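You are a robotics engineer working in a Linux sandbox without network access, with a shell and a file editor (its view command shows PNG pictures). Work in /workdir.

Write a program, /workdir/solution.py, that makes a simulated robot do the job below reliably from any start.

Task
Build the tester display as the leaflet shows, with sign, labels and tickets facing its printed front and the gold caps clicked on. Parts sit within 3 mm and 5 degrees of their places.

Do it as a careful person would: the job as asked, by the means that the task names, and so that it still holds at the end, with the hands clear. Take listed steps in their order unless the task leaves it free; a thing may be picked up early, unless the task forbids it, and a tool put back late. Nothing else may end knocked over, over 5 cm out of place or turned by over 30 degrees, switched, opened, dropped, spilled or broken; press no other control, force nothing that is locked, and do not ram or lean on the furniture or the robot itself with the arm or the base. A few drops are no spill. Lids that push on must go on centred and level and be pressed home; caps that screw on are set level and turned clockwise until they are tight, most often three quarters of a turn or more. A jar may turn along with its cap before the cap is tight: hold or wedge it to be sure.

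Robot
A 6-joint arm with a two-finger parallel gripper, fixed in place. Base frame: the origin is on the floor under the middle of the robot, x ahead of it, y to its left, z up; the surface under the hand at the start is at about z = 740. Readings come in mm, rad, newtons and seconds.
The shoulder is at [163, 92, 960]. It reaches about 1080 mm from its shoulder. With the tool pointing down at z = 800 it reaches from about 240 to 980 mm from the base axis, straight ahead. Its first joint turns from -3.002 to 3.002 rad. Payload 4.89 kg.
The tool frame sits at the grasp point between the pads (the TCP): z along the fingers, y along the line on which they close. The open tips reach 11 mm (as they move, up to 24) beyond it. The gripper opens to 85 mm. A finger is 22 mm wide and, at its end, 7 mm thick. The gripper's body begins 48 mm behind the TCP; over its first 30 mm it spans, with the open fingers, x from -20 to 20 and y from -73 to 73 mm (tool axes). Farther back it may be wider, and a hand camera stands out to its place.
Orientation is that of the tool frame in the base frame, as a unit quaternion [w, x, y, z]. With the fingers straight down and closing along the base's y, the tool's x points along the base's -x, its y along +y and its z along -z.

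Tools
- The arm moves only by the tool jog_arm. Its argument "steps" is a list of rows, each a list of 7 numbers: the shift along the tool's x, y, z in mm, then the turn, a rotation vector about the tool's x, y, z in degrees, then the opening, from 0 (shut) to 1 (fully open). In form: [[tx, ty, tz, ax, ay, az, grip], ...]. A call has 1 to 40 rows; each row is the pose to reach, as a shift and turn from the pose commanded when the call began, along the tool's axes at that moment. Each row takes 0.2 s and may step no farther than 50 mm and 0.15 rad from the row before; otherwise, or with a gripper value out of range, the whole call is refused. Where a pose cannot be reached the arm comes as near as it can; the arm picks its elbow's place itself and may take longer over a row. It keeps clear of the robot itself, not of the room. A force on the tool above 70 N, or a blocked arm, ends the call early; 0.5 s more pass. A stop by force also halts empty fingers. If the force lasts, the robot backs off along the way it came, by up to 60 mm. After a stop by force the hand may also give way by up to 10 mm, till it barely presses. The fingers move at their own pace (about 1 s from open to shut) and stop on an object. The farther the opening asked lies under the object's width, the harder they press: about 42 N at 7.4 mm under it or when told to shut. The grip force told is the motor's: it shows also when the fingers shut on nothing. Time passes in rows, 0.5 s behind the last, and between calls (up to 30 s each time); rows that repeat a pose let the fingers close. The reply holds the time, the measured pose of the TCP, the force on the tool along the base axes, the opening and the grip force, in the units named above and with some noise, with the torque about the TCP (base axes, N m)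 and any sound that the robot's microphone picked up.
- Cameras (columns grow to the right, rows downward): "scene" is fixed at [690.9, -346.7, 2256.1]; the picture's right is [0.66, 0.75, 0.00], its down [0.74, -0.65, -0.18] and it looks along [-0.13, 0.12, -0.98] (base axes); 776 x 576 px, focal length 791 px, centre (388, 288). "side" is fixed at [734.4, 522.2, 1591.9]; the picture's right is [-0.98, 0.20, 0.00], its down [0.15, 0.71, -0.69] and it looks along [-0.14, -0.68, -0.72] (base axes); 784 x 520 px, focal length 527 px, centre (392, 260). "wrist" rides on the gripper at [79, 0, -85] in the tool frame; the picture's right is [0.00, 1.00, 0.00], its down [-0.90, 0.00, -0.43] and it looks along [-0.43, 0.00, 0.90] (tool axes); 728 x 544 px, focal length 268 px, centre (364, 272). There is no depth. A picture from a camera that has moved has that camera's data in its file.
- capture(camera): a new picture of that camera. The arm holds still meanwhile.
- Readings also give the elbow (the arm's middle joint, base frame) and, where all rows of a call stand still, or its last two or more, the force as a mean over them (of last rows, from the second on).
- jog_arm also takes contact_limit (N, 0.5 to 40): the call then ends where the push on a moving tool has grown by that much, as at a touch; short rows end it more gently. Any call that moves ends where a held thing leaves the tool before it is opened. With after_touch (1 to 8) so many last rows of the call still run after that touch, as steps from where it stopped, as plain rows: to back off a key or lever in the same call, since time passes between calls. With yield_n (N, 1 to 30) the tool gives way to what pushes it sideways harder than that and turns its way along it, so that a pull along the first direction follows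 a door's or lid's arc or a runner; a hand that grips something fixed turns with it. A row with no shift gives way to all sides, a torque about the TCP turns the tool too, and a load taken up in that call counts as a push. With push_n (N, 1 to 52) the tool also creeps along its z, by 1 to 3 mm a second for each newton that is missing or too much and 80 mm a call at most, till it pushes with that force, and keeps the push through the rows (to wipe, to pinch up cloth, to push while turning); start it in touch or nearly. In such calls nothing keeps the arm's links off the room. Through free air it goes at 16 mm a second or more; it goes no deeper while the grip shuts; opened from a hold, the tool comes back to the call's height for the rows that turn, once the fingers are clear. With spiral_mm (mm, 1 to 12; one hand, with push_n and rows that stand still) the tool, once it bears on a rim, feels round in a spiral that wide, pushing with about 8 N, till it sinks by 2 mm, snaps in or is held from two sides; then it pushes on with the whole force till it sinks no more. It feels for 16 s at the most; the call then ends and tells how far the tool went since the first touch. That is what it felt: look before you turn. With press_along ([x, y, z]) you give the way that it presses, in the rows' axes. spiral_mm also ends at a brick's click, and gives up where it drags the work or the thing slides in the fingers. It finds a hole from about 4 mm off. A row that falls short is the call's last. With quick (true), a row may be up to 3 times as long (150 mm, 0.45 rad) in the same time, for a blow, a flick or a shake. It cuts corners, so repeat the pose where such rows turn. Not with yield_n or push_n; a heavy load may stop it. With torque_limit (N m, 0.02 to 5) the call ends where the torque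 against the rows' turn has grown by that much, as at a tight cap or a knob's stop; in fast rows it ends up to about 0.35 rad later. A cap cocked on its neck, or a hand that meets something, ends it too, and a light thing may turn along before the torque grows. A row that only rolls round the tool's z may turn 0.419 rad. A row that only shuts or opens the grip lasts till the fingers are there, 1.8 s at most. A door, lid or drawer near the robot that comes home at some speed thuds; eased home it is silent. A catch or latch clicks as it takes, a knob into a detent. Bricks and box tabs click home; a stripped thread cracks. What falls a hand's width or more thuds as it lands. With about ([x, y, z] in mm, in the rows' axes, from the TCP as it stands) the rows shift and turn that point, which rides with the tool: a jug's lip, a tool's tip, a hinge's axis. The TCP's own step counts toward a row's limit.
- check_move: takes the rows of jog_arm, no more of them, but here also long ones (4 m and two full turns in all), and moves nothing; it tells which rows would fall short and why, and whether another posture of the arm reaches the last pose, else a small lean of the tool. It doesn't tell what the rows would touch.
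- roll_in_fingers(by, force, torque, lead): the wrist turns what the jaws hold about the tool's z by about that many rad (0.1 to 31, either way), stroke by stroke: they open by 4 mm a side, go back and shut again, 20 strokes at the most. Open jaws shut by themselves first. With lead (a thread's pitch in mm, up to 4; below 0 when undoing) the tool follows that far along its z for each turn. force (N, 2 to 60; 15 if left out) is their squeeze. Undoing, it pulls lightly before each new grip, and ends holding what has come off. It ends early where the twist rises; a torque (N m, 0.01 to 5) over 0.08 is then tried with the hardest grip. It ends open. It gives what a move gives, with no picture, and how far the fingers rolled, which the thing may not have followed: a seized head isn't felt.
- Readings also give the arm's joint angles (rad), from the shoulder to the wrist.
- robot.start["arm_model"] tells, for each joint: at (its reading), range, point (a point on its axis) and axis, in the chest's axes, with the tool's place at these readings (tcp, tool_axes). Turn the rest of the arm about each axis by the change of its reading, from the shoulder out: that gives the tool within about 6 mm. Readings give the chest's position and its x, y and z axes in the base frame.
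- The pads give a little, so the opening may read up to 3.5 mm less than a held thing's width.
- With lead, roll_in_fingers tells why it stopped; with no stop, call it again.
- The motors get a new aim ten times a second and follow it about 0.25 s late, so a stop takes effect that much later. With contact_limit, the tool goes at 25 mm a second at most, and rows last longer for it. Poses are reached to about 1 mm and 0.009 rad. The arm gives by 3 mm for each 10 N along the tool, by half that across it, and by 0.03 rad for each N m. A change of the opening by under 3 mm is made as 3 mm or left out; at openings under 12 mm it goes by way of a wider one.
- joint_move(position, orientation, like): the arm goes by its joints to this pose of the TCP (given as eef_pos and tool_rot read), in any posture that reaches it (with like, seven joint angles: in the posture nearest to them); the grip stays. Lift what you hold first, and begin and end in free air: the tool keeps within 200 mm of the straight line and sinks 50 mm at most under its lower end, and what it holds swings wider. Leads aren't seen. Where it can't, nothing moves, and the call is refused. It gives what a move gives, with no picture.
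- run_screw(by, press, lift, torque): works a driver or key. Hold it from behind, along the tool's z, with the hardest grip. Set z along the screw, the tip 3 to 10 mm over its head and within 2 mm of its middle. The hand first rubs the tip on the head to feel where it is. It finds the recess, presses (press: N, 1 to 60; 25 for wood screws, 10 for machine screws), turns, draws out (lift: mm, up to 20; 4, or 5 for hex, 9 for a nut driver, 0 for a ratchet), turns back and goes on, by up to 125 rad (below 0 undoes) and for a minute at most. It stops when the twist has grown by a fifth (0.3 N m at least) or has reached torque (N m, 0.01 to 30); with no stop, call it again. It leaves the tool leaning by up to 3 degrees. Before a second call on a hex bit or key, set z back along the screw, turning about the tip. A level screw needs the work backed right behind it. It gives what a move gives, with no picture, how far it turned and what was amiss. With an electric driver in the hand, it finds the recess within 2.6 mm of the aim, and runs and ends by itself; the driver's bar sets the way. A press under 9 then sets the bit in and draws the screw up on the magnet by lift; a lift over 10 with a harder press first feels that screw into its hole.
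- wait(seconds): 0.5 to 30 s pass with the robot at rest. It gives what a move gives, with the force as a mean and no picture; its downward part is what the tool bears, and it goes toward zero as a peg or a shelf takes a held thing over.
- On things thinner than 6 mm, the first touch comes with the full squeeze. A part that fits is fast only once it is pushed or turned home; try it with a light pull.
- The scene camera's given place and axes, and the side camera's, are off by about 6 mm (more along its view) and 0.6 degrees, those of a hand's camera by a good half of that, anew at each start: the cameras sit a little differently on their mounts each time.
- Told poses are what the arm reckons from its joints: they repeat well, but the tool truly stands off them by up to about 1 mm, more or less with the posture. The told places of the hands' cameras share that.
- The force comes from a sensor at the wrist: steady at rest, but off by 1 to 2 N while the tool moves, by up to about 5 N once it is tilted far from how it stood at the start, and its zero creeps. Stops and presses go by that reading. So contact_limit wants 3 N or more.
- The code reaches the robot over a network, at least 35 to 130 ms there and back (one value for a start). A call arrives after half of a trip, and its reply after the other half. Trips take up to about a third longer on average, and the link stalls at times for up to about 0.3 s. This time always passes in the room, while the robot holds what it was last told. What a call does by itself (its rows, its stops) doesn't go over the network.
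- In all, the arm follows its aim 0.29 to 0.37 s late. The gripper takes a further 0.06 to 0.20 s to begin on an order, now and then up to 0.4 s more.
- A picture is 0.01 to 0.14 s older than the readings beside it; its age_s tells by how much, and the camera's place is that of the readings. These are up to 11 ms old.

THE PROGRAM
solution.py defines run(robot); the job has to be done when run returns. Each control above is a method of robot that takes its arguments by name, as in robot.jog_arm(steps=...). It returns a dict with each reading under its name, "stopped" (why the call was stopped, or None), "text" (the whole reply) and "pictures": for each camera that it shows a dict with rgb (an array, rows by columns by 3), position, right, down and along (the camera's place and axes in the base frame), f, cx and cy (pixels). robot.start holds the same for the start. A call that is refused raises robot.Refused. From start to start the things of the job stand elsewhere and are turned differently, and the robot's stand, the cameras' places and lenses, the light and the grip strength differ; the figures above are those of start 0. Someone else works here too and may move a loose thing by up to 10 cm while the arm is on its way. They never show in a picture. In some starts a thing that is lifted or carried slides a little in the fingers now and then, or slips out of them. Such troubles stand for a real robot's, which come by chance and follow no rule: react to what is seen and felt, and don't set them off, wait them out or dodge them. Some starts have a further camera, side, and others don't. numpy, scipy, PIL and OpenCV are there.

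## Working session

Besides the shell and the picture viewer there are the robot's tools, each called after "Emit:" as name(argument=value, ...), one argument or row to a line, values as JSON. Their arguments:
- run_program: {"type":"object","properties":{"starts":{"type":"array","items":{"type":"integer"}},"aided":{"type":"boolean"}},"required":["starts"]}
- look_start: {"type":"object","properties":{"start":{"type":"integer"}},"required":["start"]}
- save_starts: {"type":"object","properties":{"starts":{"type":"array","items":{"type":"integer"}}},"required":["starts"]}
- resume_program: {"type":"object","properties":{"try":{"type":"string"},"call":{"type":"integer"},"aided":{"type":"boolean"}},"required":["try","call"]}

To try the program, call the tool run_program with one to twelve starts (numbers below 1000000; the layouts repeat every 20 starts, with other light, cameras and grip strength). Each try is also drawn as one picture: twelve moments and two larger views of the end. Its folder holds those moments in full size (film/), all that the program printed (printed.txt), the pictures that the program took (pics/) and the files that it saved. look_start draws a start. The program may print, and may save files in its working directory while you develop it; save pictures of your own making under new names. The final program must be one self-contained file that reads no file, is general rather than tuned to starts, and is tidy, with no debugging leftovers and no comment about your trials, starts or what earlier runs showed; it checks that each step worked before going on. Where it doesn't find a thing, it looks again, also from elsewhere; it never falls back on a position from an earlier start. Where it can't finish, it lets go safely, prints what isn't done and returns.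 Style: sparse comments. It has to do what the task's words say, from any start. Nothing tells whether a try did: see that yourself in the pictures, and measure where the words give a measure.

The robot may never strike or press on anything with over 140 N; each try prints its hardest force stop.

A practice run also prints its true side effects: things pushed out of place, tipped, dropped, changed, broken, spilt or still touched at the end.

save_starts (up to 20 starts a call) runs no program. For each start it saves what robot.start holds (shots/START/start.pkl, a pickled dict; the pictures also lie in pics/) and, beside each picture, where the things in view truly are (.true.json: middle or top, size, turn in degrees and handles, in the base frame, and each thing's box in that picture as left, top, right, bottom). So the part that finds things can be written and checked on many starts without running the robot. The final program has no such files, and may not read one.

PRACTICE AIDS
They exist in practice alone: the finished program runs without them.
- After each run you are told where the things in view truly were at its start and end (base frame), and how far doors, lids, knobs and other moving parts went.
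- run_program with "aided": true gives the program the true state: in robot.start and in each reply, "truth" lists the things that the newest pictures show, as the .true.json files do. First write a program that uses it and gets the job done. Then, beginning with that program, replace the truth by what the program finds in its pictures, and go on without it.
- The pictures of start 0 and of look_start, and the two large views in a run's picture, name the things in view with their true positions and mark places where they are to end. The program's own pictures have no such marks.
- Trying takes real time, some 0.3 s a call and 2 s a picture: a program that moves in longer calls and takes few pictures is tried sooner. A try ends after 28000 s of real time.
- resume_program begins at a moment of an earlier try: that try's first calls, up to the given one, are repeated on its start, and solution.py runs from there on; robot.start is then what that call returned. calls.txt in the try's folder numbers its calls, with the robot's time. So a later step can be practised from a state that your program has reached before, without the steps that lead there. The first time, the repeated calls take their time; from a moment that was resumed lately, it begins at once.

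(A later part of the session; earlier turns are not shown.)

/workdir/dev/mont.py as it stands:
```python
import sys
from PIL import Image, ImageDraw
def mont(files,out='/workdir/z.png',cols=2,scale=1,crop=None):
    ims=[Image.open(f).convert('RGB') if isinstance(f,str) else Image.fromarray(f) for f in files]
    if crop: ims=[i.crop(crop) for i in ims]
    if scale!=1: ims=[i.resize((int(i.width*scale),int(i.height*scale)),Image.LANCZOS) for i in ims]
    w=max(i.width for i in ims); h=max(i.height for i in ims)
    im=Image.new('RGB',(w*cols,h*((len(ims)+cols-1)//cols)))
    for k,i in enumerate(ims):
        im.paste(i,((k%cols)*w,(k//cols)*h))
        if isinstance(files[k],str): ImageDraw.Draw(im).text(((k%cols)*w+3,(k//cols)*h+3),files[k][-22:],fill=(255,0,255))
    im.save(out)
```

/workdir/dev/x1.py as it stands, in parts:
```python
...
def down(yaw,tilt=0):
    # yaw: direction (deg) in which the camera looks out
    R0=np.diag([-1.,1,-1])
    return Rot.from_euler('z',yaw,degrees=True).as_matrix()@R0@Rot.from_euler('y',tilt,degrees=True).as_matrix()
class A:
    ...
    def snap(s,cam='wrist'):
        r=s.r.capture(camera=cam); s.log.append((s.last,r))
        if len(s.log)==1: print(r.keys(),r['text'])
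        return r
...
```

View /workdir/z.png

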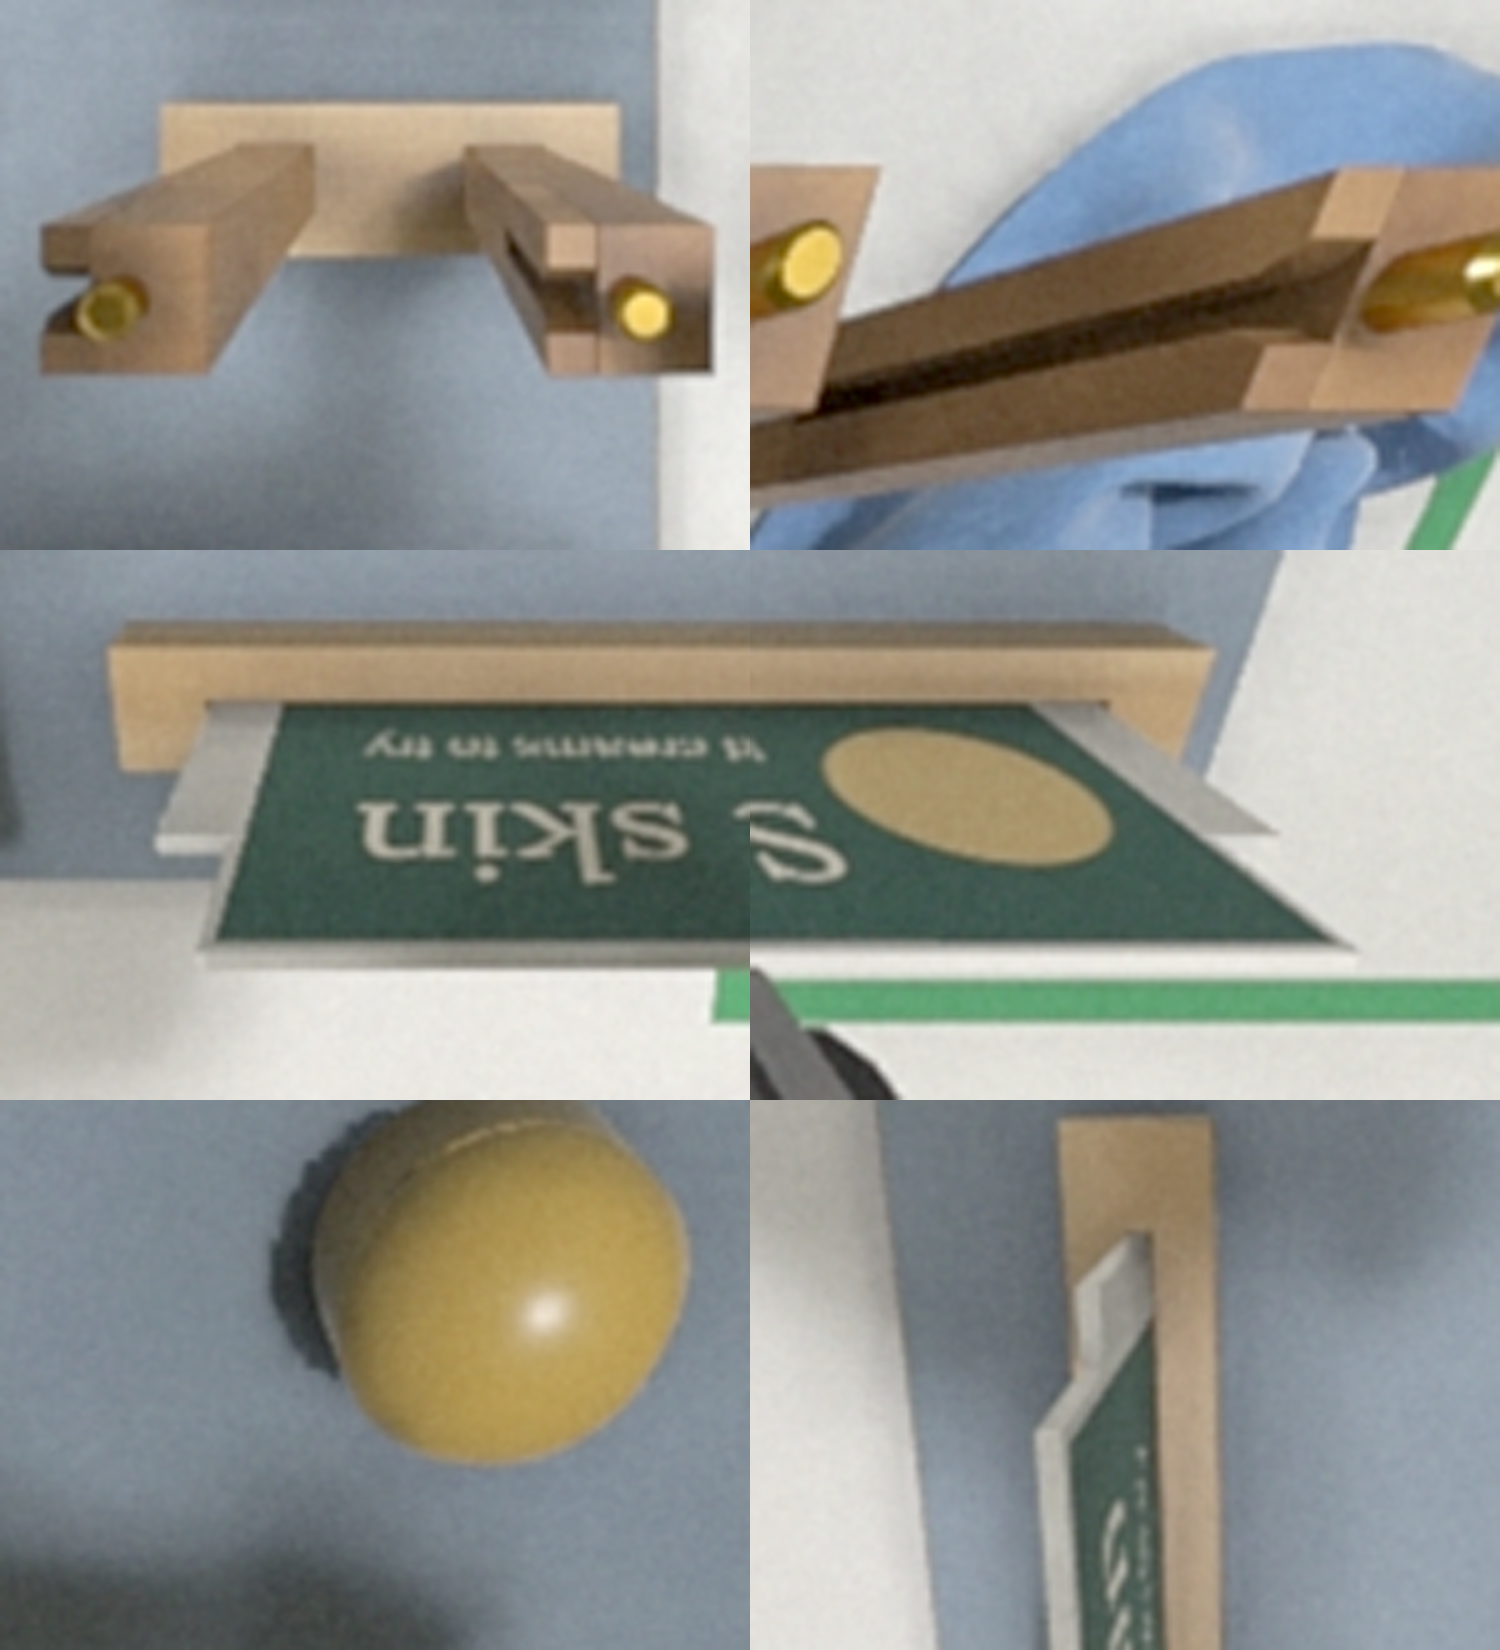

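```bash
cd /workdir; cat > dev/t.py <<'EOF'
import sys,pickle,numpy as np,cv2
sys.path.insert(0,'/workdir/dev')
from mont import *
from scipy.spatial.transform import Rotation as Rot
np.set_printoptions(precision=2,suppress=True,linewidth=160)
def qrot(r):
    w,x,y,z=r['tool_rot']; return Rot.from_quat([x,y,z,w]).as_matrix()
def camR(p): return np.array([p['right'],p['down'],p['along']]).T
def ray(p,x,y): return camR(p)@np.array([(x-p['cx'])/p['f'],(y-p['cy'])/p['f'],1])
def tri(obs):
    A=np.zeros((3,3));b=np.zeros(3)
    for p,x,y in obs:
        d=ray(p,x,y); d/=np.linalg.norm(d); M=np.eye(3)-np.outer(d,d); A+=M; b+=M@p['position']
    return np.linalg.solve(A,b)
U=np.array([-1,-1,0])/2**.5; V=np.array([1,-1,0])/2**.5; Z=np.array([0,0,1.])
def proj(p,X):
    c=(X-p['position'])@camR(p); return c[...,:2]/c[...,2:]*p['f']+[p['cx'],p['cy']]
EOF
python3 -c "
import sys; sys.path.insert(0,'dev')
from t import *
L=pickle.load(open('runs/004_start0/log.pkl','rb'))
P=[l[1]['pictures']['wrist'] for l in L]
for l,p in list(zip(L,P))[:8]:
    R=qrot(l[0]); print(R.T@(p['position']-l[0]['eef_pos']), np.degrees(Rot.from_matrix(R.T@camR(p)).as_rotvec()),p['age_s'],p['f'], p['right'])
o=np.array([873,-78,0]); F=np.array([U,V,Z])
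t=lambda *a:print(F@(tri([(P[i],x,y) for i,x,y in a])-o))
t((0,242,194),(2,93,187),(5,138,232))
t((0,479,195),(2,619,191),(5,577,233))
t((0,191,126),(5,81,127),(6,80,287))
t((0,444,122),(5,495,122),(2,562,11))
def ortho(p,u0,u1,v0,v1,z,s=4):
    uu,vv=np.meshgrid(np.arange(u0,u1,1/s),np.arange(v1,v0,-1/s))
    x=proj(p,o+uu[...,None]*U+vv[...,None]*V+z*Z).astype(np.float32)
    a=cv2.remap(p['rgb'],x[...,0],x[...,1],cv2.INTER_CUBIC)
    for u in range(u0,u1,20): a[:8,(u-u0)*s]=(255,0,0); cv2.putText(a,str(u),((u-u0)*s+2,18),0,.4,(255,0,0))
    for v in range(v1,v0,-20): a[(v1-v)*s,:8]=(255,0,0); cv2.putText(a,str(v),(10,(v1-v)*s+4),0,.4,(255,0,0))
    return a
mont([ortho(P[0],150,500,-240,40,773)],cols=1)
"
```

```text
[ 78.16  -0.2  -85.27] [-19.99 -19.94  88.34] 0.026 267.6 [ 0.71  0.71 -0.  ]
[ 78.6   -0.32 -85.17] [-20.04 -20.04  88.36] 0.045 267.6 [ 0.7   0.71 -0.  ]
[ 78.52  -0.55 -85.37] [-20.02 -19.88  88.38] 0.041 267.6 [ 0.7   0.71 -0.  ]
[ 79.05  -0.1  -85.5 ] [-19.99 -19.98  88.46] 0.029 267.6 [-0.71  0.71  0.  ]
[ 78.31   0.18 -85.43] [-19.95 -20.07  88.37] 0.032 267.6 [ 0.7  -0.71 -0.  ]
[ 78.14  -0.34 -85.56] [-20.03 -19.95  88.41] 0.053 267.6 [ 0.71  0.71 -0.  ]
[ 78.09  -0.2  -85.33] [-19.81 -19.95  88.45] 0.038 267.6 [0.71 0.71 0.  ]
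[ 78.37  -0.54 -85.12] [-19.95 -19.95  88.39] 0.042 267.6 [ 0.71  0.71 -0.  ]
[ 438.79 -157.86  775.26]
[ 171.13 -157.34  775.64]
[ 483.07 -226.33  766.  ]
[ 217.86 -229.23  768.08]
```

View /workdir/z.png

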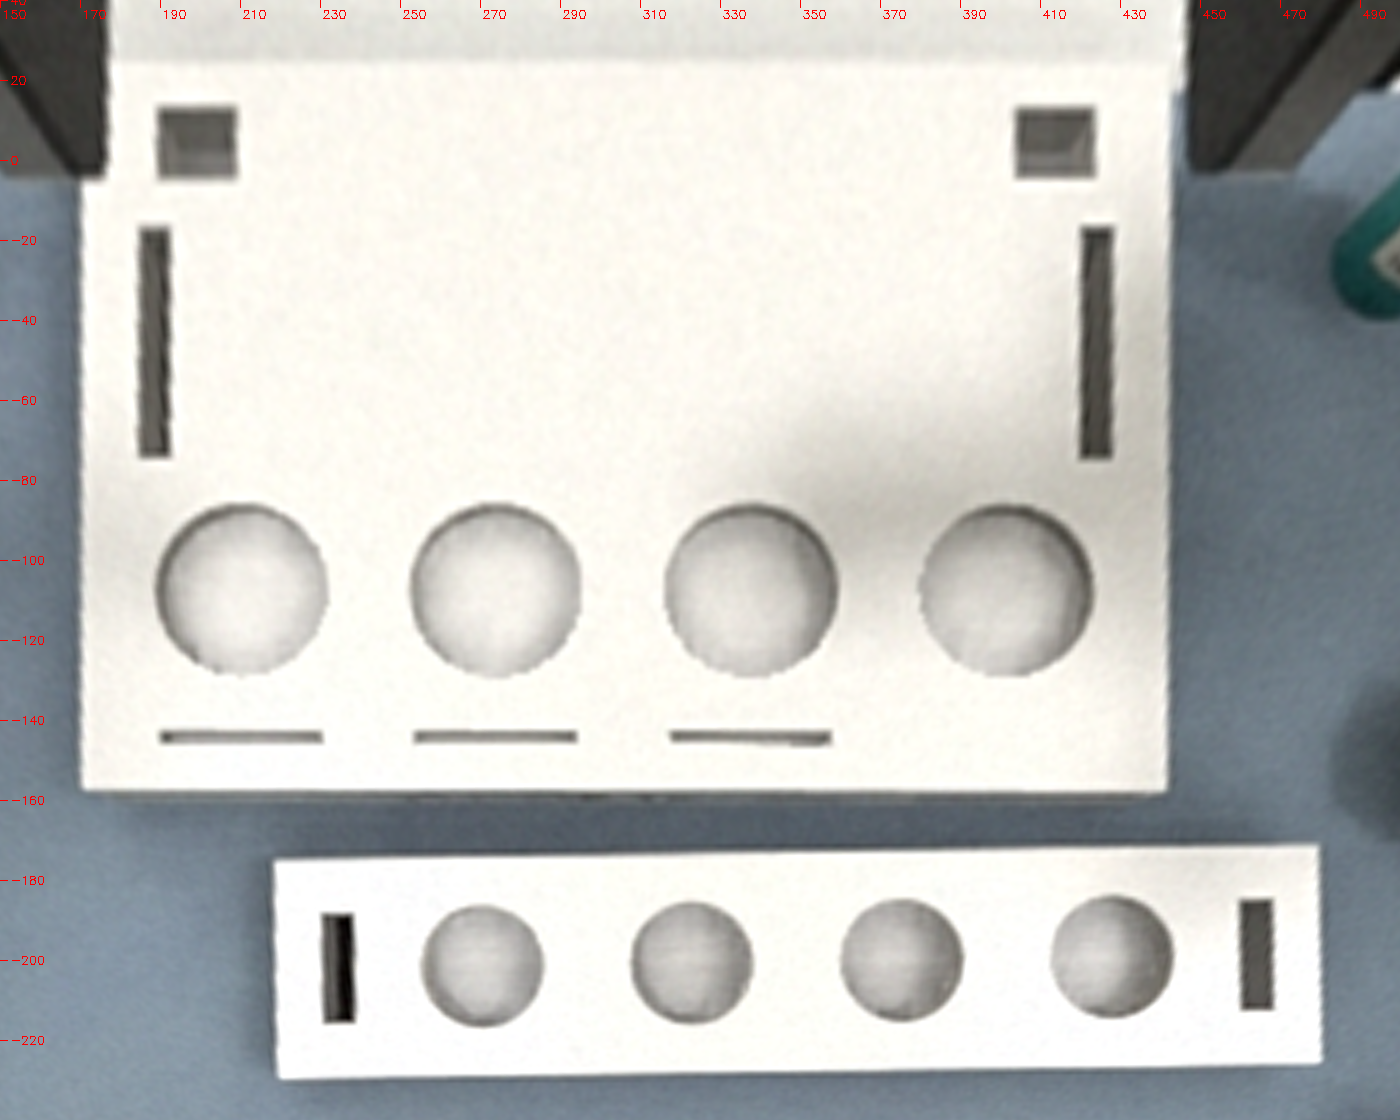

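```bash
cd /workdir; cat > dev/ba.py <<'EOF'
from t import *
from scipy.optimize import least_squares
from scipy.ndimage import map_coordinates, gaussian_filter1d
def seg(a,b,n=None,step=3.,trim=1.):
    a=np.array(a,float);b=np.array(b,float);l=np.linalg.norm(b-a); n=n or max(2,int(l/step))
    t=(b-a)/l; s=np.linspace(trim,l-trim,n)[:,None]
    return np.hstack([a+s*t,np.tile(t,(n,1))])
def rect(x,y,w,h,z,n=(8,8),hole=False,trim=1.):
    c=[(x-w/2,y-h/2,z),(x+w/2,y-h/2,z),(x+w/2,y+h/2,z),(x-w/2,y+h/2,z)]
    e=np.vstack([seg(c[i],c[(i+1)%4],n[i%2],trim=trim) for i in range(4)])
    if hole: e[:,3:]*=-1
    return e
def circ(x,y,r,z,n=32,hole=False):
    a=np.arange(n)*2*np.pi/n; s=-1 if hole else 1
    return np.c_[x+r*np.cos(a),y+r*np.sin(a),z+0*a,-s*np.sin(a),s*np.cos(a),0*a]
def place(E,x,y,z,yaw,tx=0,ty=0):
    R=Rot.from_euler('xyz',[tx,ty,yaw],degrees=True).as_matrix()
    return np.hstack([E[:,:3]@R.T+[x,y,z],E[:,3:]@R.T])
def gmask(p):
    g=cv2.GaussianBlur(p['rgb'].max(2),(0,0),1.5)
    m=(g<75).astype(np.uint8); m[:300]=0
    n,l=cv2.connectedComponents(m); m=np.isin(l,np.unique(l[-1][l[-1]>0]))
    m=cv2.morphologyEx(m.astype(np.uint8),cv2.MORPH_CLOSE,np.ones((9,9)))
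    m=cv2.dilate(m,np.ones((15,15)))
    return m>0
def cproj(p,X,cal):
    R=camR(p); C=p['position']+R@cal[:3]; R=R@Rot.from_rotvec(np.radians(cal[3:6])).as_matrix()
    c=(X-C)@R; n=c[...,:2]/c[...,2:]
    if len(cal)>6: n=n*(1+cal[6]/100+cal[7]/100*(n**2).sum(-1,keepdims=True))
    return n*p['f']+[p['cx']-.5,p['cy']-.5]
def measure(p,E,cal,r,signed=True,thr=5):
    x=cproj(p,E[:,:3],cal); t=cproj(p,E[:,:3]+.1*E[:,3:],cal)-x; t/=np.linalg.norm(t,axis=1)[:,None]
    n=np.c_[t[:,1],-t[:,0]]
    s=np.arange(-r-2,r+2.01,.25)
    q=x[:,None,None]+s[None,:,None,None]*n[:,None,None]+np.array([-1,0,1])[None,None,:,None]*t[:,None,None]
    if 'm' not in p: p['m']=gmask(p); p['F']=p['rgb'].astype(np.float32)
    q=q.astype(np.float32).reshape(len(x),-1,2)
    pr=cv2.remap(p['F'],q[...,0],q[...,1],cv2.INTER_LINEAR).reshape(len(x),len(s),3,3).mean(2)
    g=gaussian_filter1d(pr,2.5,axis=1,order=1)*4
    g=g.mean(2) if signed else np.sqrt((g**2).mean(2))
    w=np.exp(-(s/(r+.5))**2/2); sc=g*w; sc[:,:8]=-1; sc[:,-8:]=-1
    pk=np.zeros_like(g,bool); pk[:,1:-1]=(g[:,1:-1]>=g[:,2:])&(g[:,1:-1]>g[:,:-2]); sc[~pk]=-1
    k=sc.argmax(1).clip(1,len(s)-2); i=np.arange(len(x))
    a,b,c=g[i,k-1],g[i,k],g[i,k+1]; d=s[k]+.25*np.clip((a-c)/(2*(a-2*b+c)-1e-9),-1,1)
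    H,W=p['m'].shape; xi=x.round().astype(int)
    ok=(xi[:,0]>r+3)&(xi[:,0]<W-r-3)&(xi[:,1]>r+3)&(xi[:,1]<H-r-3)&(sc[i,k]>0)&(b>thr)&((E[:,:3]-p['position'])@p['along']>20)
    ok&=~p['m'][xi[:,1].clip(0,H-1),xi[:,0].clip(0,W-1)]
    return ok,x+d[:,None]*n,n
def fit(model,x0,views,free,radii=(6,4,2,1.5,1.5),signed=True,verbose=True,vis=None):
    x=dict(x0)
    cal=lambda x:np.array([x[f'c{i}'] for i in range(8)])
    for r in radii:
        M=[list(measure(p,model(x),cal(x),r,signed)) for p in views]
        if vis:
            for p,m in zip(views,M): m[0]=m[0]&vis(p,x)
        def res(v,split=False):
            y=dict(x); y.update(zip(free,v)); E=model(y)
            o=[((cproj(p,E[ok,:3],cal(y))-m[ok])*n[ok]).sum(1) for p,(ok,m,n) in zip(views,M)]
            return o if split else np.concatenate(o)
        s=least_squares(res,[x[k] for k in free],loss='cauchy',f_scale=r/5)
        x.update(zip(free,s.x))
    if verbose:
        print({k:round(float(x[k]),2) for k in free}); print([(len(o),round(float(np.median(abs(o))),2)) for o in res(s.x,True) if len(o)])
    return x
def draw(p,E,x,s=2,crop=None):
    cal=np.array([x[f'c{i}'] for i in range(8)]); a=cv2.resize(p['rgb'],None,fx=s,fy=s,interpolation=cv2.INTER_CUBIC)
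    q=(cproj(p,E[:,:3],cal)+.5)*s-.5
    for w in q:
        if abs(w).max()<9000: cv2.circle(a,(int(round(w[0])),int(round(w[1]))),1,(255,0,0),-1)
    if crop: m=np.median(q,0).astype(int); a=a[max(0,m[1]-crop):m[1]+crop,max(0,m[0]-crop):m[0]+crop]
    return a
def base(x):
    E=[rect(0,0,x['W'],x['D'],0,(50,40))]
    for s in (-1,1):
        E+=[rect(s*x['px'],x['py'],x['pw'],x['ph'],0,(7,7),True,2),rect(s*x['sx'],x['sy'],x['sw'],x['sh'],0,(3,20),True,2)]
    for i in range(4): E.append(circ((i-1.5)*x['hp'],x['hy'],x['hr'],0,hole=True))
    for i in range(3): E.append(rect((i-1.5)*x['tp'],x['ty'],x['tw'],x['th'],0,(14,1),True,1.5))
    return place(np.vstack(E),x['bx'],x['by'],x['bz'],x['byaw'],x['btx'],x['bty'])
def shelf(x):
    E=[rect(0,0,x['SW'],x['SD'],0,(50,12))]
    for s in (-1,1): E.append(rect(s*x['Sx'],0,x['Sw'],x['Sh'],0,(3,10),True,2))
    for i in range(4): E.append(circ((i-1.5)*x['Sp'],0,x['Sr'],0,hole=True))
    return place(np.vstack(E),x['ex'],x['ey'],x['ez'],x['eyaw'])
o=np.array([873,-78,0.])
if __name__=='__main__':
    L=pickle.load(open('runs/004_start0/log.pkl','rb')); P=[l[1]['pictures']['wrist'] for l in L]
    b=o+305*U-67*V
    x=dict(W=268,D=180,px=106,py=70.5,pw=20,ph=18,sx=116.5,sy=21,sw=8,sh=58,hp=63,hy=-40.5,hr=21.5,tp=63,ty=-76.5,tw=40,th=3,bx=b[0],by=b[1],bz=775.5,byaw=-135.1,btx=0,bty=0,
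      SW=266,SD=56,Sx=116.5,Sw=8,Sh=28,Sp=53.5,Sr=15.5,ex=0,ey=0,ez=767,eyaw=-134.1,**{f'c{i}':0 for i in range(8)})
    e=o+350.5*U-199.5*V; x['ex'],x['ey']=e[:2]
    m=lambda x:np.vstack([base(x),shelf(x)])
    pose=['bx','by','bz','byaw','ex','ey','ez','eyaw']; C=[f'c{i}' for i in range(6)]
    x=fit(m,x,[P[i] for i in (0,1,2,5)],pose,(6,4,3))
    vs=[P[i] for i in (0,1,2,3,4,5,6,8,14,23,24,25)]
    x=fit(m,x,vs,pose+C,(12,10,8,6,4,3))
    dims='W D px py pw ph sx sy sw sh hp hy hr tp ty tw th SW SD Sx Sw Sh Sp Sr'.split()
    x=fit(m,x,vs,pose+C+dims,(3,2,1.5,1.5))
    pickle.dump(x,open('dev/x0.pkl','wb'))
    y=fit(m,x,vs,pose+C+dims+['c6','c7','btx','bty'],(1.5,1.5))
    for p in vs: fit(m,x,[p],['bx','by','bz','byaw'],(2,1.5))
EOF
python3 dev/ba.py
```

```text
{'bx': 609.39, 'by': -245.71, 'bz': 775.3, 'byaw': -135.09, 'ex': 484.79, 'ey': -183.45, 'ez': 767.56, 'eyaw': -134.21}
[(830, 0.38), (726, 0.3), (608, 1.07), (594, 0.61)]
{'bx': 616.31, 'by': -246.75, 'bz': 774.97, 'byaw': -135.09, 'ex': 491.12, 'ey': -184.46, 'ez': 766.3, 'eyaw': -134.12, 'c0': 2.67, 'c1': 6.32, 'c2': 1.8, 'c3': 0.3, 'c4': 0.28, 'c5': 0.06}
[(829, 0.31), (725, 0.34), (635, 0.35), (610, 0.33), (599, 0.36), (599, 0.23), (381, 1.23), (345, 0.64), (827, 0.5), (171, 1.11), (67, 0.82), (707, 0.53)]
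{'bx': 616.68, 'by': -247.19, 'bz': 774.12, 'byaw': -135.06, 'ex': 490.21, 'ey': -184.14, 'ez': 766.17, 'eyaw': -134.07, 'c0': 2.46, 'c1': 5.79, 'c2': 0.21, 'c3': 0.24, 'c4': 0.35, 'c5': 0.04, 'W': 272.51, 'D': 182.29, 'px': 107.53, 'py': 71.06, 'pw': 20.51, 'ph': 18.26, 'sx': 118.06, 'sy': 21.06, 'sw': 8.37, 'sh': 58.29, 'hp': 64.01, 'hy': -40.96, 'hr': 21.82, 'tp': 64.06, 'ty': -77.95, 'tw': 40.81, 'th': 3.48, 'SW': 268.1, 'SD': 56.2, 'Sx': 118.03, 'Sw': 8.86, 'Sh': 28.88, 'Sp': 54.01, 'Sr': 15.91}
[(828, 0.13), (726, 0.09), (636, 0.16), (612, 0.17), (599, 0.16), (599, 0.12), (384, 0.15), (469, 0.15), (825, 0.14), (304, 0.18), (184, 0.29), (714, 0.11)]
{'bx': 616.67, 'by': -247.16, 'bz': 774.15, 'byaw': -135.06, 'ex': 490.21, 'ey': -184.14, 'ez': 766.18, 'eyaw': -134.07, 'c0': 2.44, 'c1': 5.77, 'c2': 0.23, 'c3': 0.23, 'c4': 0.35, 'c5': 0.04, 'W': 272.51, 'D': 182.26, 'px': 107.53, 'py': 71.06, 'pw': 20.5, 'ph': 18.27, 'sx': 118.05, 'sy': 21.08, 'sw': 8.37, 'sh': 58.28, 'hp': 64.0, 'hy': -40.95, 'hr': 21.82, 'tp': 64.06, 'ty': -77.93, 'tw': 40.82, 'th': 3.48, 'SW': 268.1, 'SD': 56.2, 'Sx': 118.03, 'Sw': 8.86, 'Sh': 28.88, 'Sp': 54.01, 'Sr': 15.91, 'c6': 0.0, 'c7': -0.03, 'btx': 0.03, 'bty': -0.01}
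[(828, 0.13), (726, 0.09), (636, 0.16), (612, 0.17), (599, 0.16), (599, 0.12), (384, 0.16), (469, 0.13), (825, 0.14), (304, 0.18), (184, 0.32), (714, 0.11)]
{'bx': 616.83, 'by': -247.1, 'bz': 774.08, 'byaw': -135.08}
[(828, 0.11)]
{'bx': 616.64, 'by': -247.19, 'bz': 774.01, 'byaw': -135.06}
[(726, 0.09)]
{'bx': 616.76, 'by': -247.19, 'bz': 774.07, 'byaw': -135.05}
[(636, 0.13)]
{'bx': 616.73, 'by': -247.28, 'bz': 774.24, 'byaw': -135.07}
[(612, 0.15)]
{'bx': 616.61, 'by': -247.18, 'bz': 774.27, 'byaw': -135.06}
[(599, 0.13)]
{'bx': 616.71, 'by': -247.15, 'bz': 774.14, 'byaw': -135.1}
[(599, 0.1)]
{'bx': 616.73, 'by': -247.48, 'bz': 773.8, 'byaw': -135.08}
[(383, 0.11)]
{'bx': 616.97, 'by': -246.99, 'bz': 773.59, 'byaw': -135.06}
[(469, 0.11)]
{'bx': 616.58, 'by': -247.31, 'bz': 774.16, 'byaw': -135.02}
[(825, 0.14)]
{'bx': 616.81, 'by': -247.07, 'bz': 774.13, 'byaw': -135.1}
[(304, 0.11)]
{'bx': 616.63, 'by': -247.38, 'bz': 774.37, 'byaw': -134.97}
[(184, 0.12)]
{'bx': 616.65, 'by': -247.13, 'bz': 774.16, 'byaw': -135.03}
[(714, 0.1)]
```

```bash
cd /workdir; cat > dev/m2.py <<'EOF'
from ba import *
L=pickle.load(open('runs/004_start0/log.pkl','rb')); P=[l[1]['pictures']['wrist'] for l in L]
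x=pickle.load(open('dev/x0.pkl','rb')); cal=np.array([x[f'c{i}'] for i in range(6)])
def fix(p):
    R=camR(p); q=dict(p); q['position']=p['position']+R@cal[:3]; R=R@Rot.from_rotvec(np.radians(cal[3:6])).as_matrix()
    q['right'],q['down'],q['along']=R.T; return q
Q=[fix(p) for p in P]; F=np.array([U,V,Z])
def t(n,*a): print(n,F@(tri([(Q[i],x,y) for i,x,y in a])-o))
def ortho(p,org,A,B,a0,a1,b0,b1,s=4,g=.8,st=10):
    uu,vv=np.meshgrid(np.arange(a0,a1,1/s),np.arange(b1,b0,-1/s))
    x=(proj(p,org+uu[...,None]*A+vv[...,None]*B)-.5).astype(np.float32)
    a=cv2.remap(p['rgb'],x[...,0],x[...,1],cv2.INTER_CUBIC); a=(255*(a/255.)**g).astype(np.uint8)
    for u in range(a0,a1,st): a[:8,(u-a0)*s]=(255,0,0); cv2.putText(a,str(u),((u-a0)*s+2,18),0,.35,(255,0,0))
    for v in range(b1,b0,-st): a[(b1-v)*s,:8]=(255,0,0); cv2.putText(a,str(v),(10,(b1-v)*s+4),0,.35,(255,0,0))
    return a
if __name__=='__main__':
    t('post top FR',(17,283+42/5,255+225/5),(25,570+(1337-750)/5-60*0,15+170/5)) 
    t('post2 top FR',(17,283+546/5,255+225/5),(25,570+(1337-750)/5,15+170/5))
    t('peg2 top',(17,283+646/5,255+314/5),(25,570+(1490-750)/5,15+270/5))
    t('peg1 top',(17,283+107/5,255+314/5),(25,570+(810-750)/5,15+262/5))
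    t('sign top R',(23,270+200/5,225+(946-550)/5),(24,260+(1036-750)/5,160+(1435-1100)/5))
    t('tongue R',(23,270+157/5,225+(834-550)/5),(24,260+(1090-750)/5,160+(1290-1100)/5))
    mont([ortho(Q[18],o-131.5*V,U,Z,-120,-10,750,990,3),ortho(Q[25],o-85*U,V,Z,-180,-70,750,990,3),ortho(Q[21],o-31*U,V,Z,-280,-160,740,860,5),ortho(Q[14],o-31*U,V,Z,-280,-160,740,860,5)],'z.png',cols=4)
    mont([ortho(Q[7],o-1.5*V,U,Z+.05*V*0,-120,120,740,860,4),ortho(Q[9],o-22*V,U,Z,480,720,740,860,4),ortho(Q[11],o-253.5*V,U,Z,480,720,740,800,4)],'z1.png',cols=1)
EOF
python3 dev/m2.py
```

```text
post top FR [ -38.83 -127.91 1005.48]
post2 top FR [ -84.39 -131.45  961.35]
peg2 top [ -94.85 -122.48  968.06]
peg1 top [ -34.26 -122.64  970.48]
sign top R [ 92.29   3.33 835.75]
tongue R [103.63  -0.04 808.74]
```

View /workdir/z.png

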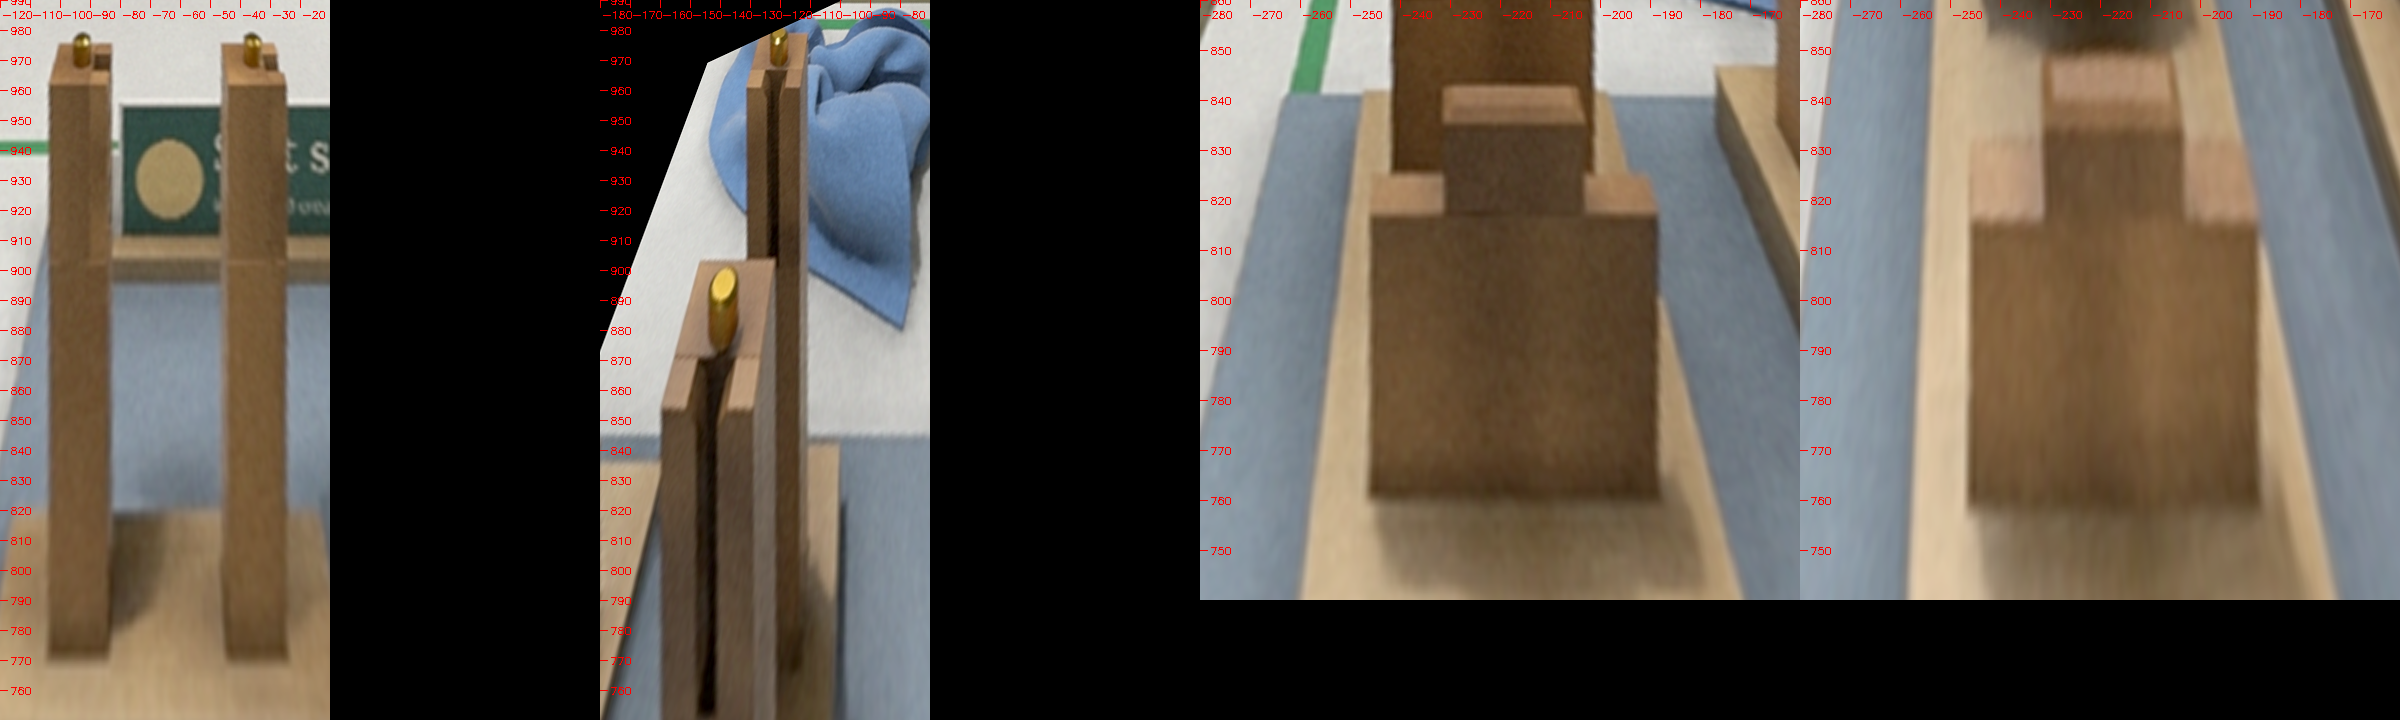

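View /workdir/z1.png

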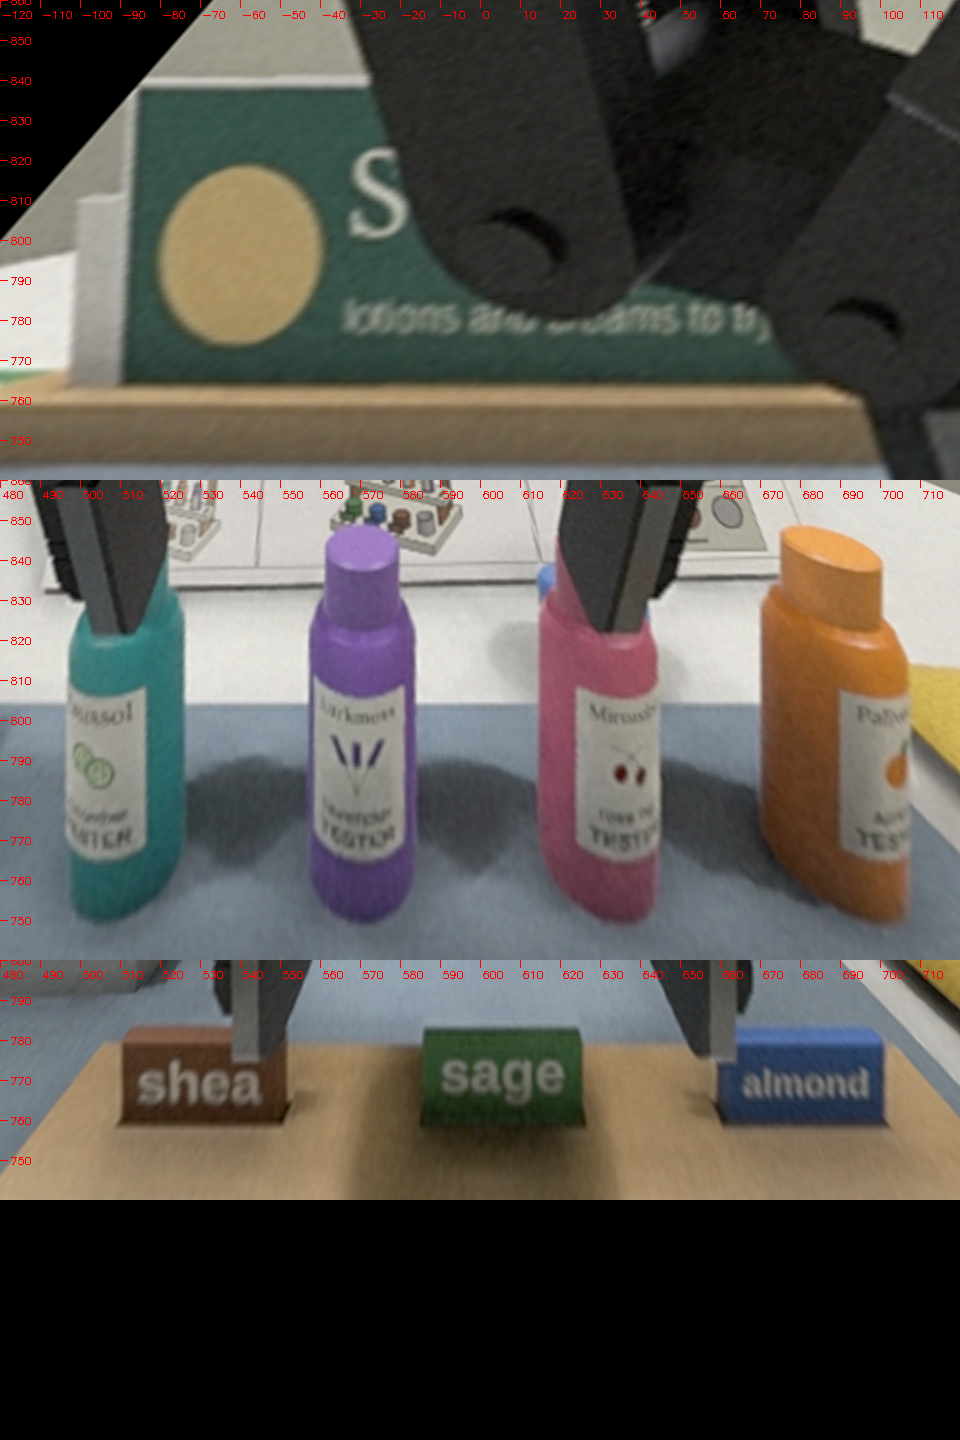

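```bash
cd /workdir
cat > dev/x2.py <<'EOF'
import sys; sys.path.insert(0,'/workdir/dev')
from x1 import *
def run(robot):
    a=A(robot)
    sg=[t for t in robot.start['truth'] if t['name']=='header sign'][0]
    o=np.array(sg['centre'][:2]+[0]); U=np.array([-1,-1,0])/2**.5; V=np.array([1,-1,0])/2**.5; Z=np.array([0,0,1.])
    P=lambda u,v,z:o+u*U+v*V+z*Z
    f=open('out2.txt','w')
    def grip(w):
        a.g=w/85; a.last=robot.jog_arm(steps=[[0,0,0,0,0,0,a.g]]); print('grip',w,a.last['width'],a.last['grip_force'],a.last['time'],file=f)
    def go(u,v,z,yaw,t=0,snap=True,**k):
        a.go(P(u,v,z),down(yaw,t),**k)
        if snap: a.snap()
    a.go([*a.p[:2],1080],a.R)
    go(300,-100,900,-45)
    for d in [(0,0,0),(.3,0,0),(.3,0,0),(.3,0,0),(-.3,0,0),(-.3,0,0),(0,.5,0),(0,-.5,0),(1,1,0),(-1,-1,0),(0,0,-5),(0,0,-5),(0,0,10)]:
        a.go(a.p+d,a.R)
    r=robot.wait(seconds=1); print(np.array(r['eef_pos'])-a.p,file=f)
    for w in (60,43,20,3,0):
        grip(w); a.snap()                       #1-5
    a.snap('side'); grip(85); a.snap('side')    #6,7
    go(668,20,900,-45); go(668,62,880,45); go(668,62,880,-135)  #8-10
    go(620,-30,900,-45,20)                      #11
    go(535,-110,840,-45); go(600,-190,830,-45,15) #12,13
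    go(600,-252,830,45); go(600,-252,880,45,snap=False)  #14
    go(80,-170,880,-45,snap=False); go(80,-160,790,-45,-30); go(80,-200,800,-45,0) #15,16
    go(80,-200,1020,-45,snap=False); go(-35,-122.5,1020,-45,snap=False); grip(40); go(-35,-122.5,1000,-45)  #17
    go(-34.3,-122.5,955,-45); grip(0); a.snap()  #18,19
    go(-34.3,-122.5,1010,-45); go(100,-122.5,1010,-45); a.snap('side') #20,21,22
    go(199,4,1020,-45); go(199,4,990,-45) #23,24
    f.close()
    pickle.dump(a.log,open('log.pkl','wb'))
EOF
cp dev/x2.py solution.py
```

```text
(no output)
```

Emit:
run_program(
  starts=[0],
  aided=true,
)

```text
start 0: the program ran to its end; ended at 74 s after 68 calls; force stops 0; side effects: display post1 is still touched; picture: runs/005_start0/film.png
truly, at the start (base frame, mm): shelf support middle [786.0, 143.0, 796.0], turned -135.0 degrees; grooved post middle [853.0, 76.0, 862.0], turned -135.0 degrees; shelf support middle [744.0, 100.0, 796.0], turned -135.0 degrees; grooved post middle [811.0, 33.0, 862.0], turned -135.0 degrees; display shelf middle [491.0, -184.0, 758.0], turned -134.0 degrees; header sign middle [873.0, -78.0, 797.0], turned -135.0 degrees; pink tester middle [419.0, -522.0, 793.0], turned -127.0 degrees; teal tester middle [511.0, -430.0, 793.0], turned -147.0 degrees; orange tester middle [373.0, -568.0, 793.0], turned -120.0 degrees; purple tester middle [465.0, -476.0, 793.0], turned -141.0 degrees; green cream pot middle [299.0, -414.0, 767.0], turned 32.0 degrees; green name ticket middle [267.0, -327.0, 767.0], turned -135.0 degrees; blue cream pot middle [444.0, -594.0, 762.0], turned 81.0 degrees; blue name ticket middle [214.0, -380.0, 767.0], turned -135.0 degrees; brown cream pot middle [359.0, -474.0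, 767.0], turned 76.0 degrees; brown name ticket middle [320.0, -274.0, 767.0], turned -135.0 degrees
truly, at the end (base frame, mm): shelf support middle [786.0, 143.0, 796.0], turned -135.0 degrees; grooved post middle [853.0, 76.0, 862.0], turned -135.0 degrees; shelf support middle [744.0, 100.0, 796.0], turned -135.0 degrees; grooved post middle [736.0, -222.0, 898.0], turned -135.0 degrees; display shelf middle [491.0, -184.0, 758.0], turned -134.0 degrees; header sign middle [873.0, -78.0, 797.0], turned -135.0 degrees; pink tester middle [419.0, -522.0, 793.0], turned -127.0 degrees; teal tester middle [511.0, -430.0, 793.0], turned -147.0 degrees; orange tester middle [373.0, -568.0, 793.0], turned -120.0 degrees; purple tester middle [465.0, -476.0, 793.0], turned -141.0 degrees; green cream pot middle [299.0, -414.0, 767.0], turned 32.0 degrees; green name ticket middle [267.0, -327.0, 767.0], turned -135.0 degrees; blue cream pot middle [444.0, -594.0, 762.0], turned 81.0 degrees; blue name ticket middle [214.0, -380.0, 767.0], turned -135.0 degrees; brown cream pot middle [359.0, -474.0, 767.0], turned 76.0 degrees; brown name ticket middle [320.0, -274.0, 767.0], turned -135.0 degrees
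dict_keys(['stopped', 'text', 'taken', 'truth', 'pictures']) taken
```

```bash
cd /workdir; cat runs/005_start0/out2.txt; sed -n 2,16p runs/005_start0/out.txt | cut -c1-75; python3 -c "
import sys; sys.path.insert(0,'dev')
from t import *
L=pickle.load(open('runs/005_start0/log.pkl','rb'))
I=[list(l[1]['pictures'].values())[0]['rgb'] for l in L]
mont([I[i] for i in (3,5,8,9,10,11)],'z.png',cols=3,crop=(100,60,628,460))
mont([I[i] for i in (12,13,14,15,19,24)],'z1.png',cols=3,crop=(100,60,628,460))
mont([cv2.resize((255*(I[i][y:y+240,x:x+200]/255.)**.5).astype(np.uint8),None,fx=3,fy=3,interpolation=cv2.INTER_CUBIC) for i,x,y in ((6,280,30),(7,280,30),(22,230,30))],'z2.png',cols=3)
"
```

```text
[-0.25728753  0.22135624 -0.3       ]
grip 60 60.3 0.1 18.2
grip 43 43.2 0.1 19.6
grip 20 20.4 0.0 21.1
grip 3 2.4 0.1 22.5
grip 0 0.0 33.9 24.3
grip 85 85.2 0.0 27.0
grip 40 39.9 0.0 64.4
grip 0 20.1 42.3 68.2
go [ 590.2 -219.4  900. ] err [0.14 0.52 0.  ] [-0.11  0.04  0.23] None [-0
go [ 590.2 -219.4  900. ] err [-0.06  0.22  0.3 ] [-0.04 -0.11  0.33] None 
go [ 590.5 -219.4  900. ] err [-0.36  0.22  0.3 ] [-0.04 -0.11  0.33] None 
go [ 590.8 -219.4  900. ] err [ 0.34 -0.38  0.  ] [-0.04 -0.11  0.33] None 
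go [ 591.1 -219.4  900. ] err [ 0.04 -0.38  0.  ] [-0.04 -0.11  0.33] None 
go [ 590.8 -219.4  900. ] err [ 0.34 -0.38  0.  ] [-0.04 -0.11  0.33] None 
go [ 590.5 -219.4  900. ] err [ 0.64 -0.38  0.  ] [-0.04 -0.11  0.33] None 
go [ 590.5 -218.9  900. ] err [-0.16 -0.18  0.2 ] [-0.04 -0.11  0.33] None 
go [ 590.5 -219.4  900. ] err [-0.16  0.32  0.2 ] [-0.04 -0.11  0.33] None 
go [ 591.5 -218.4  900. ] err [ 0.24 -0.48  0.3 ] [-0.04 -0.11  0.33] None 
go [ 590.5 -219.4  900. ] err [-0.16  0.32  0.1 ] [-0.04 -0.11  0.33] None 
go [ 590.5 -219.4  895. ] err [-0.06  0.42  0.2 ] [-0.04 -0.11  0.33] None 
go [ 590.5 -219.4  890. ] err [-0.16  0.12  0.1 ] [ 0.    0.   -0.13] None 
go [ 590.5 -219.4  900. ] err [-0.46  0.32 -0.3 ] [ 0.    0.   -0.18] None 
go [ 414.8 -564.5  900. ] err [-0.19  0.19 -0.1 ] [ 0.    0.   -0.18] None 
```

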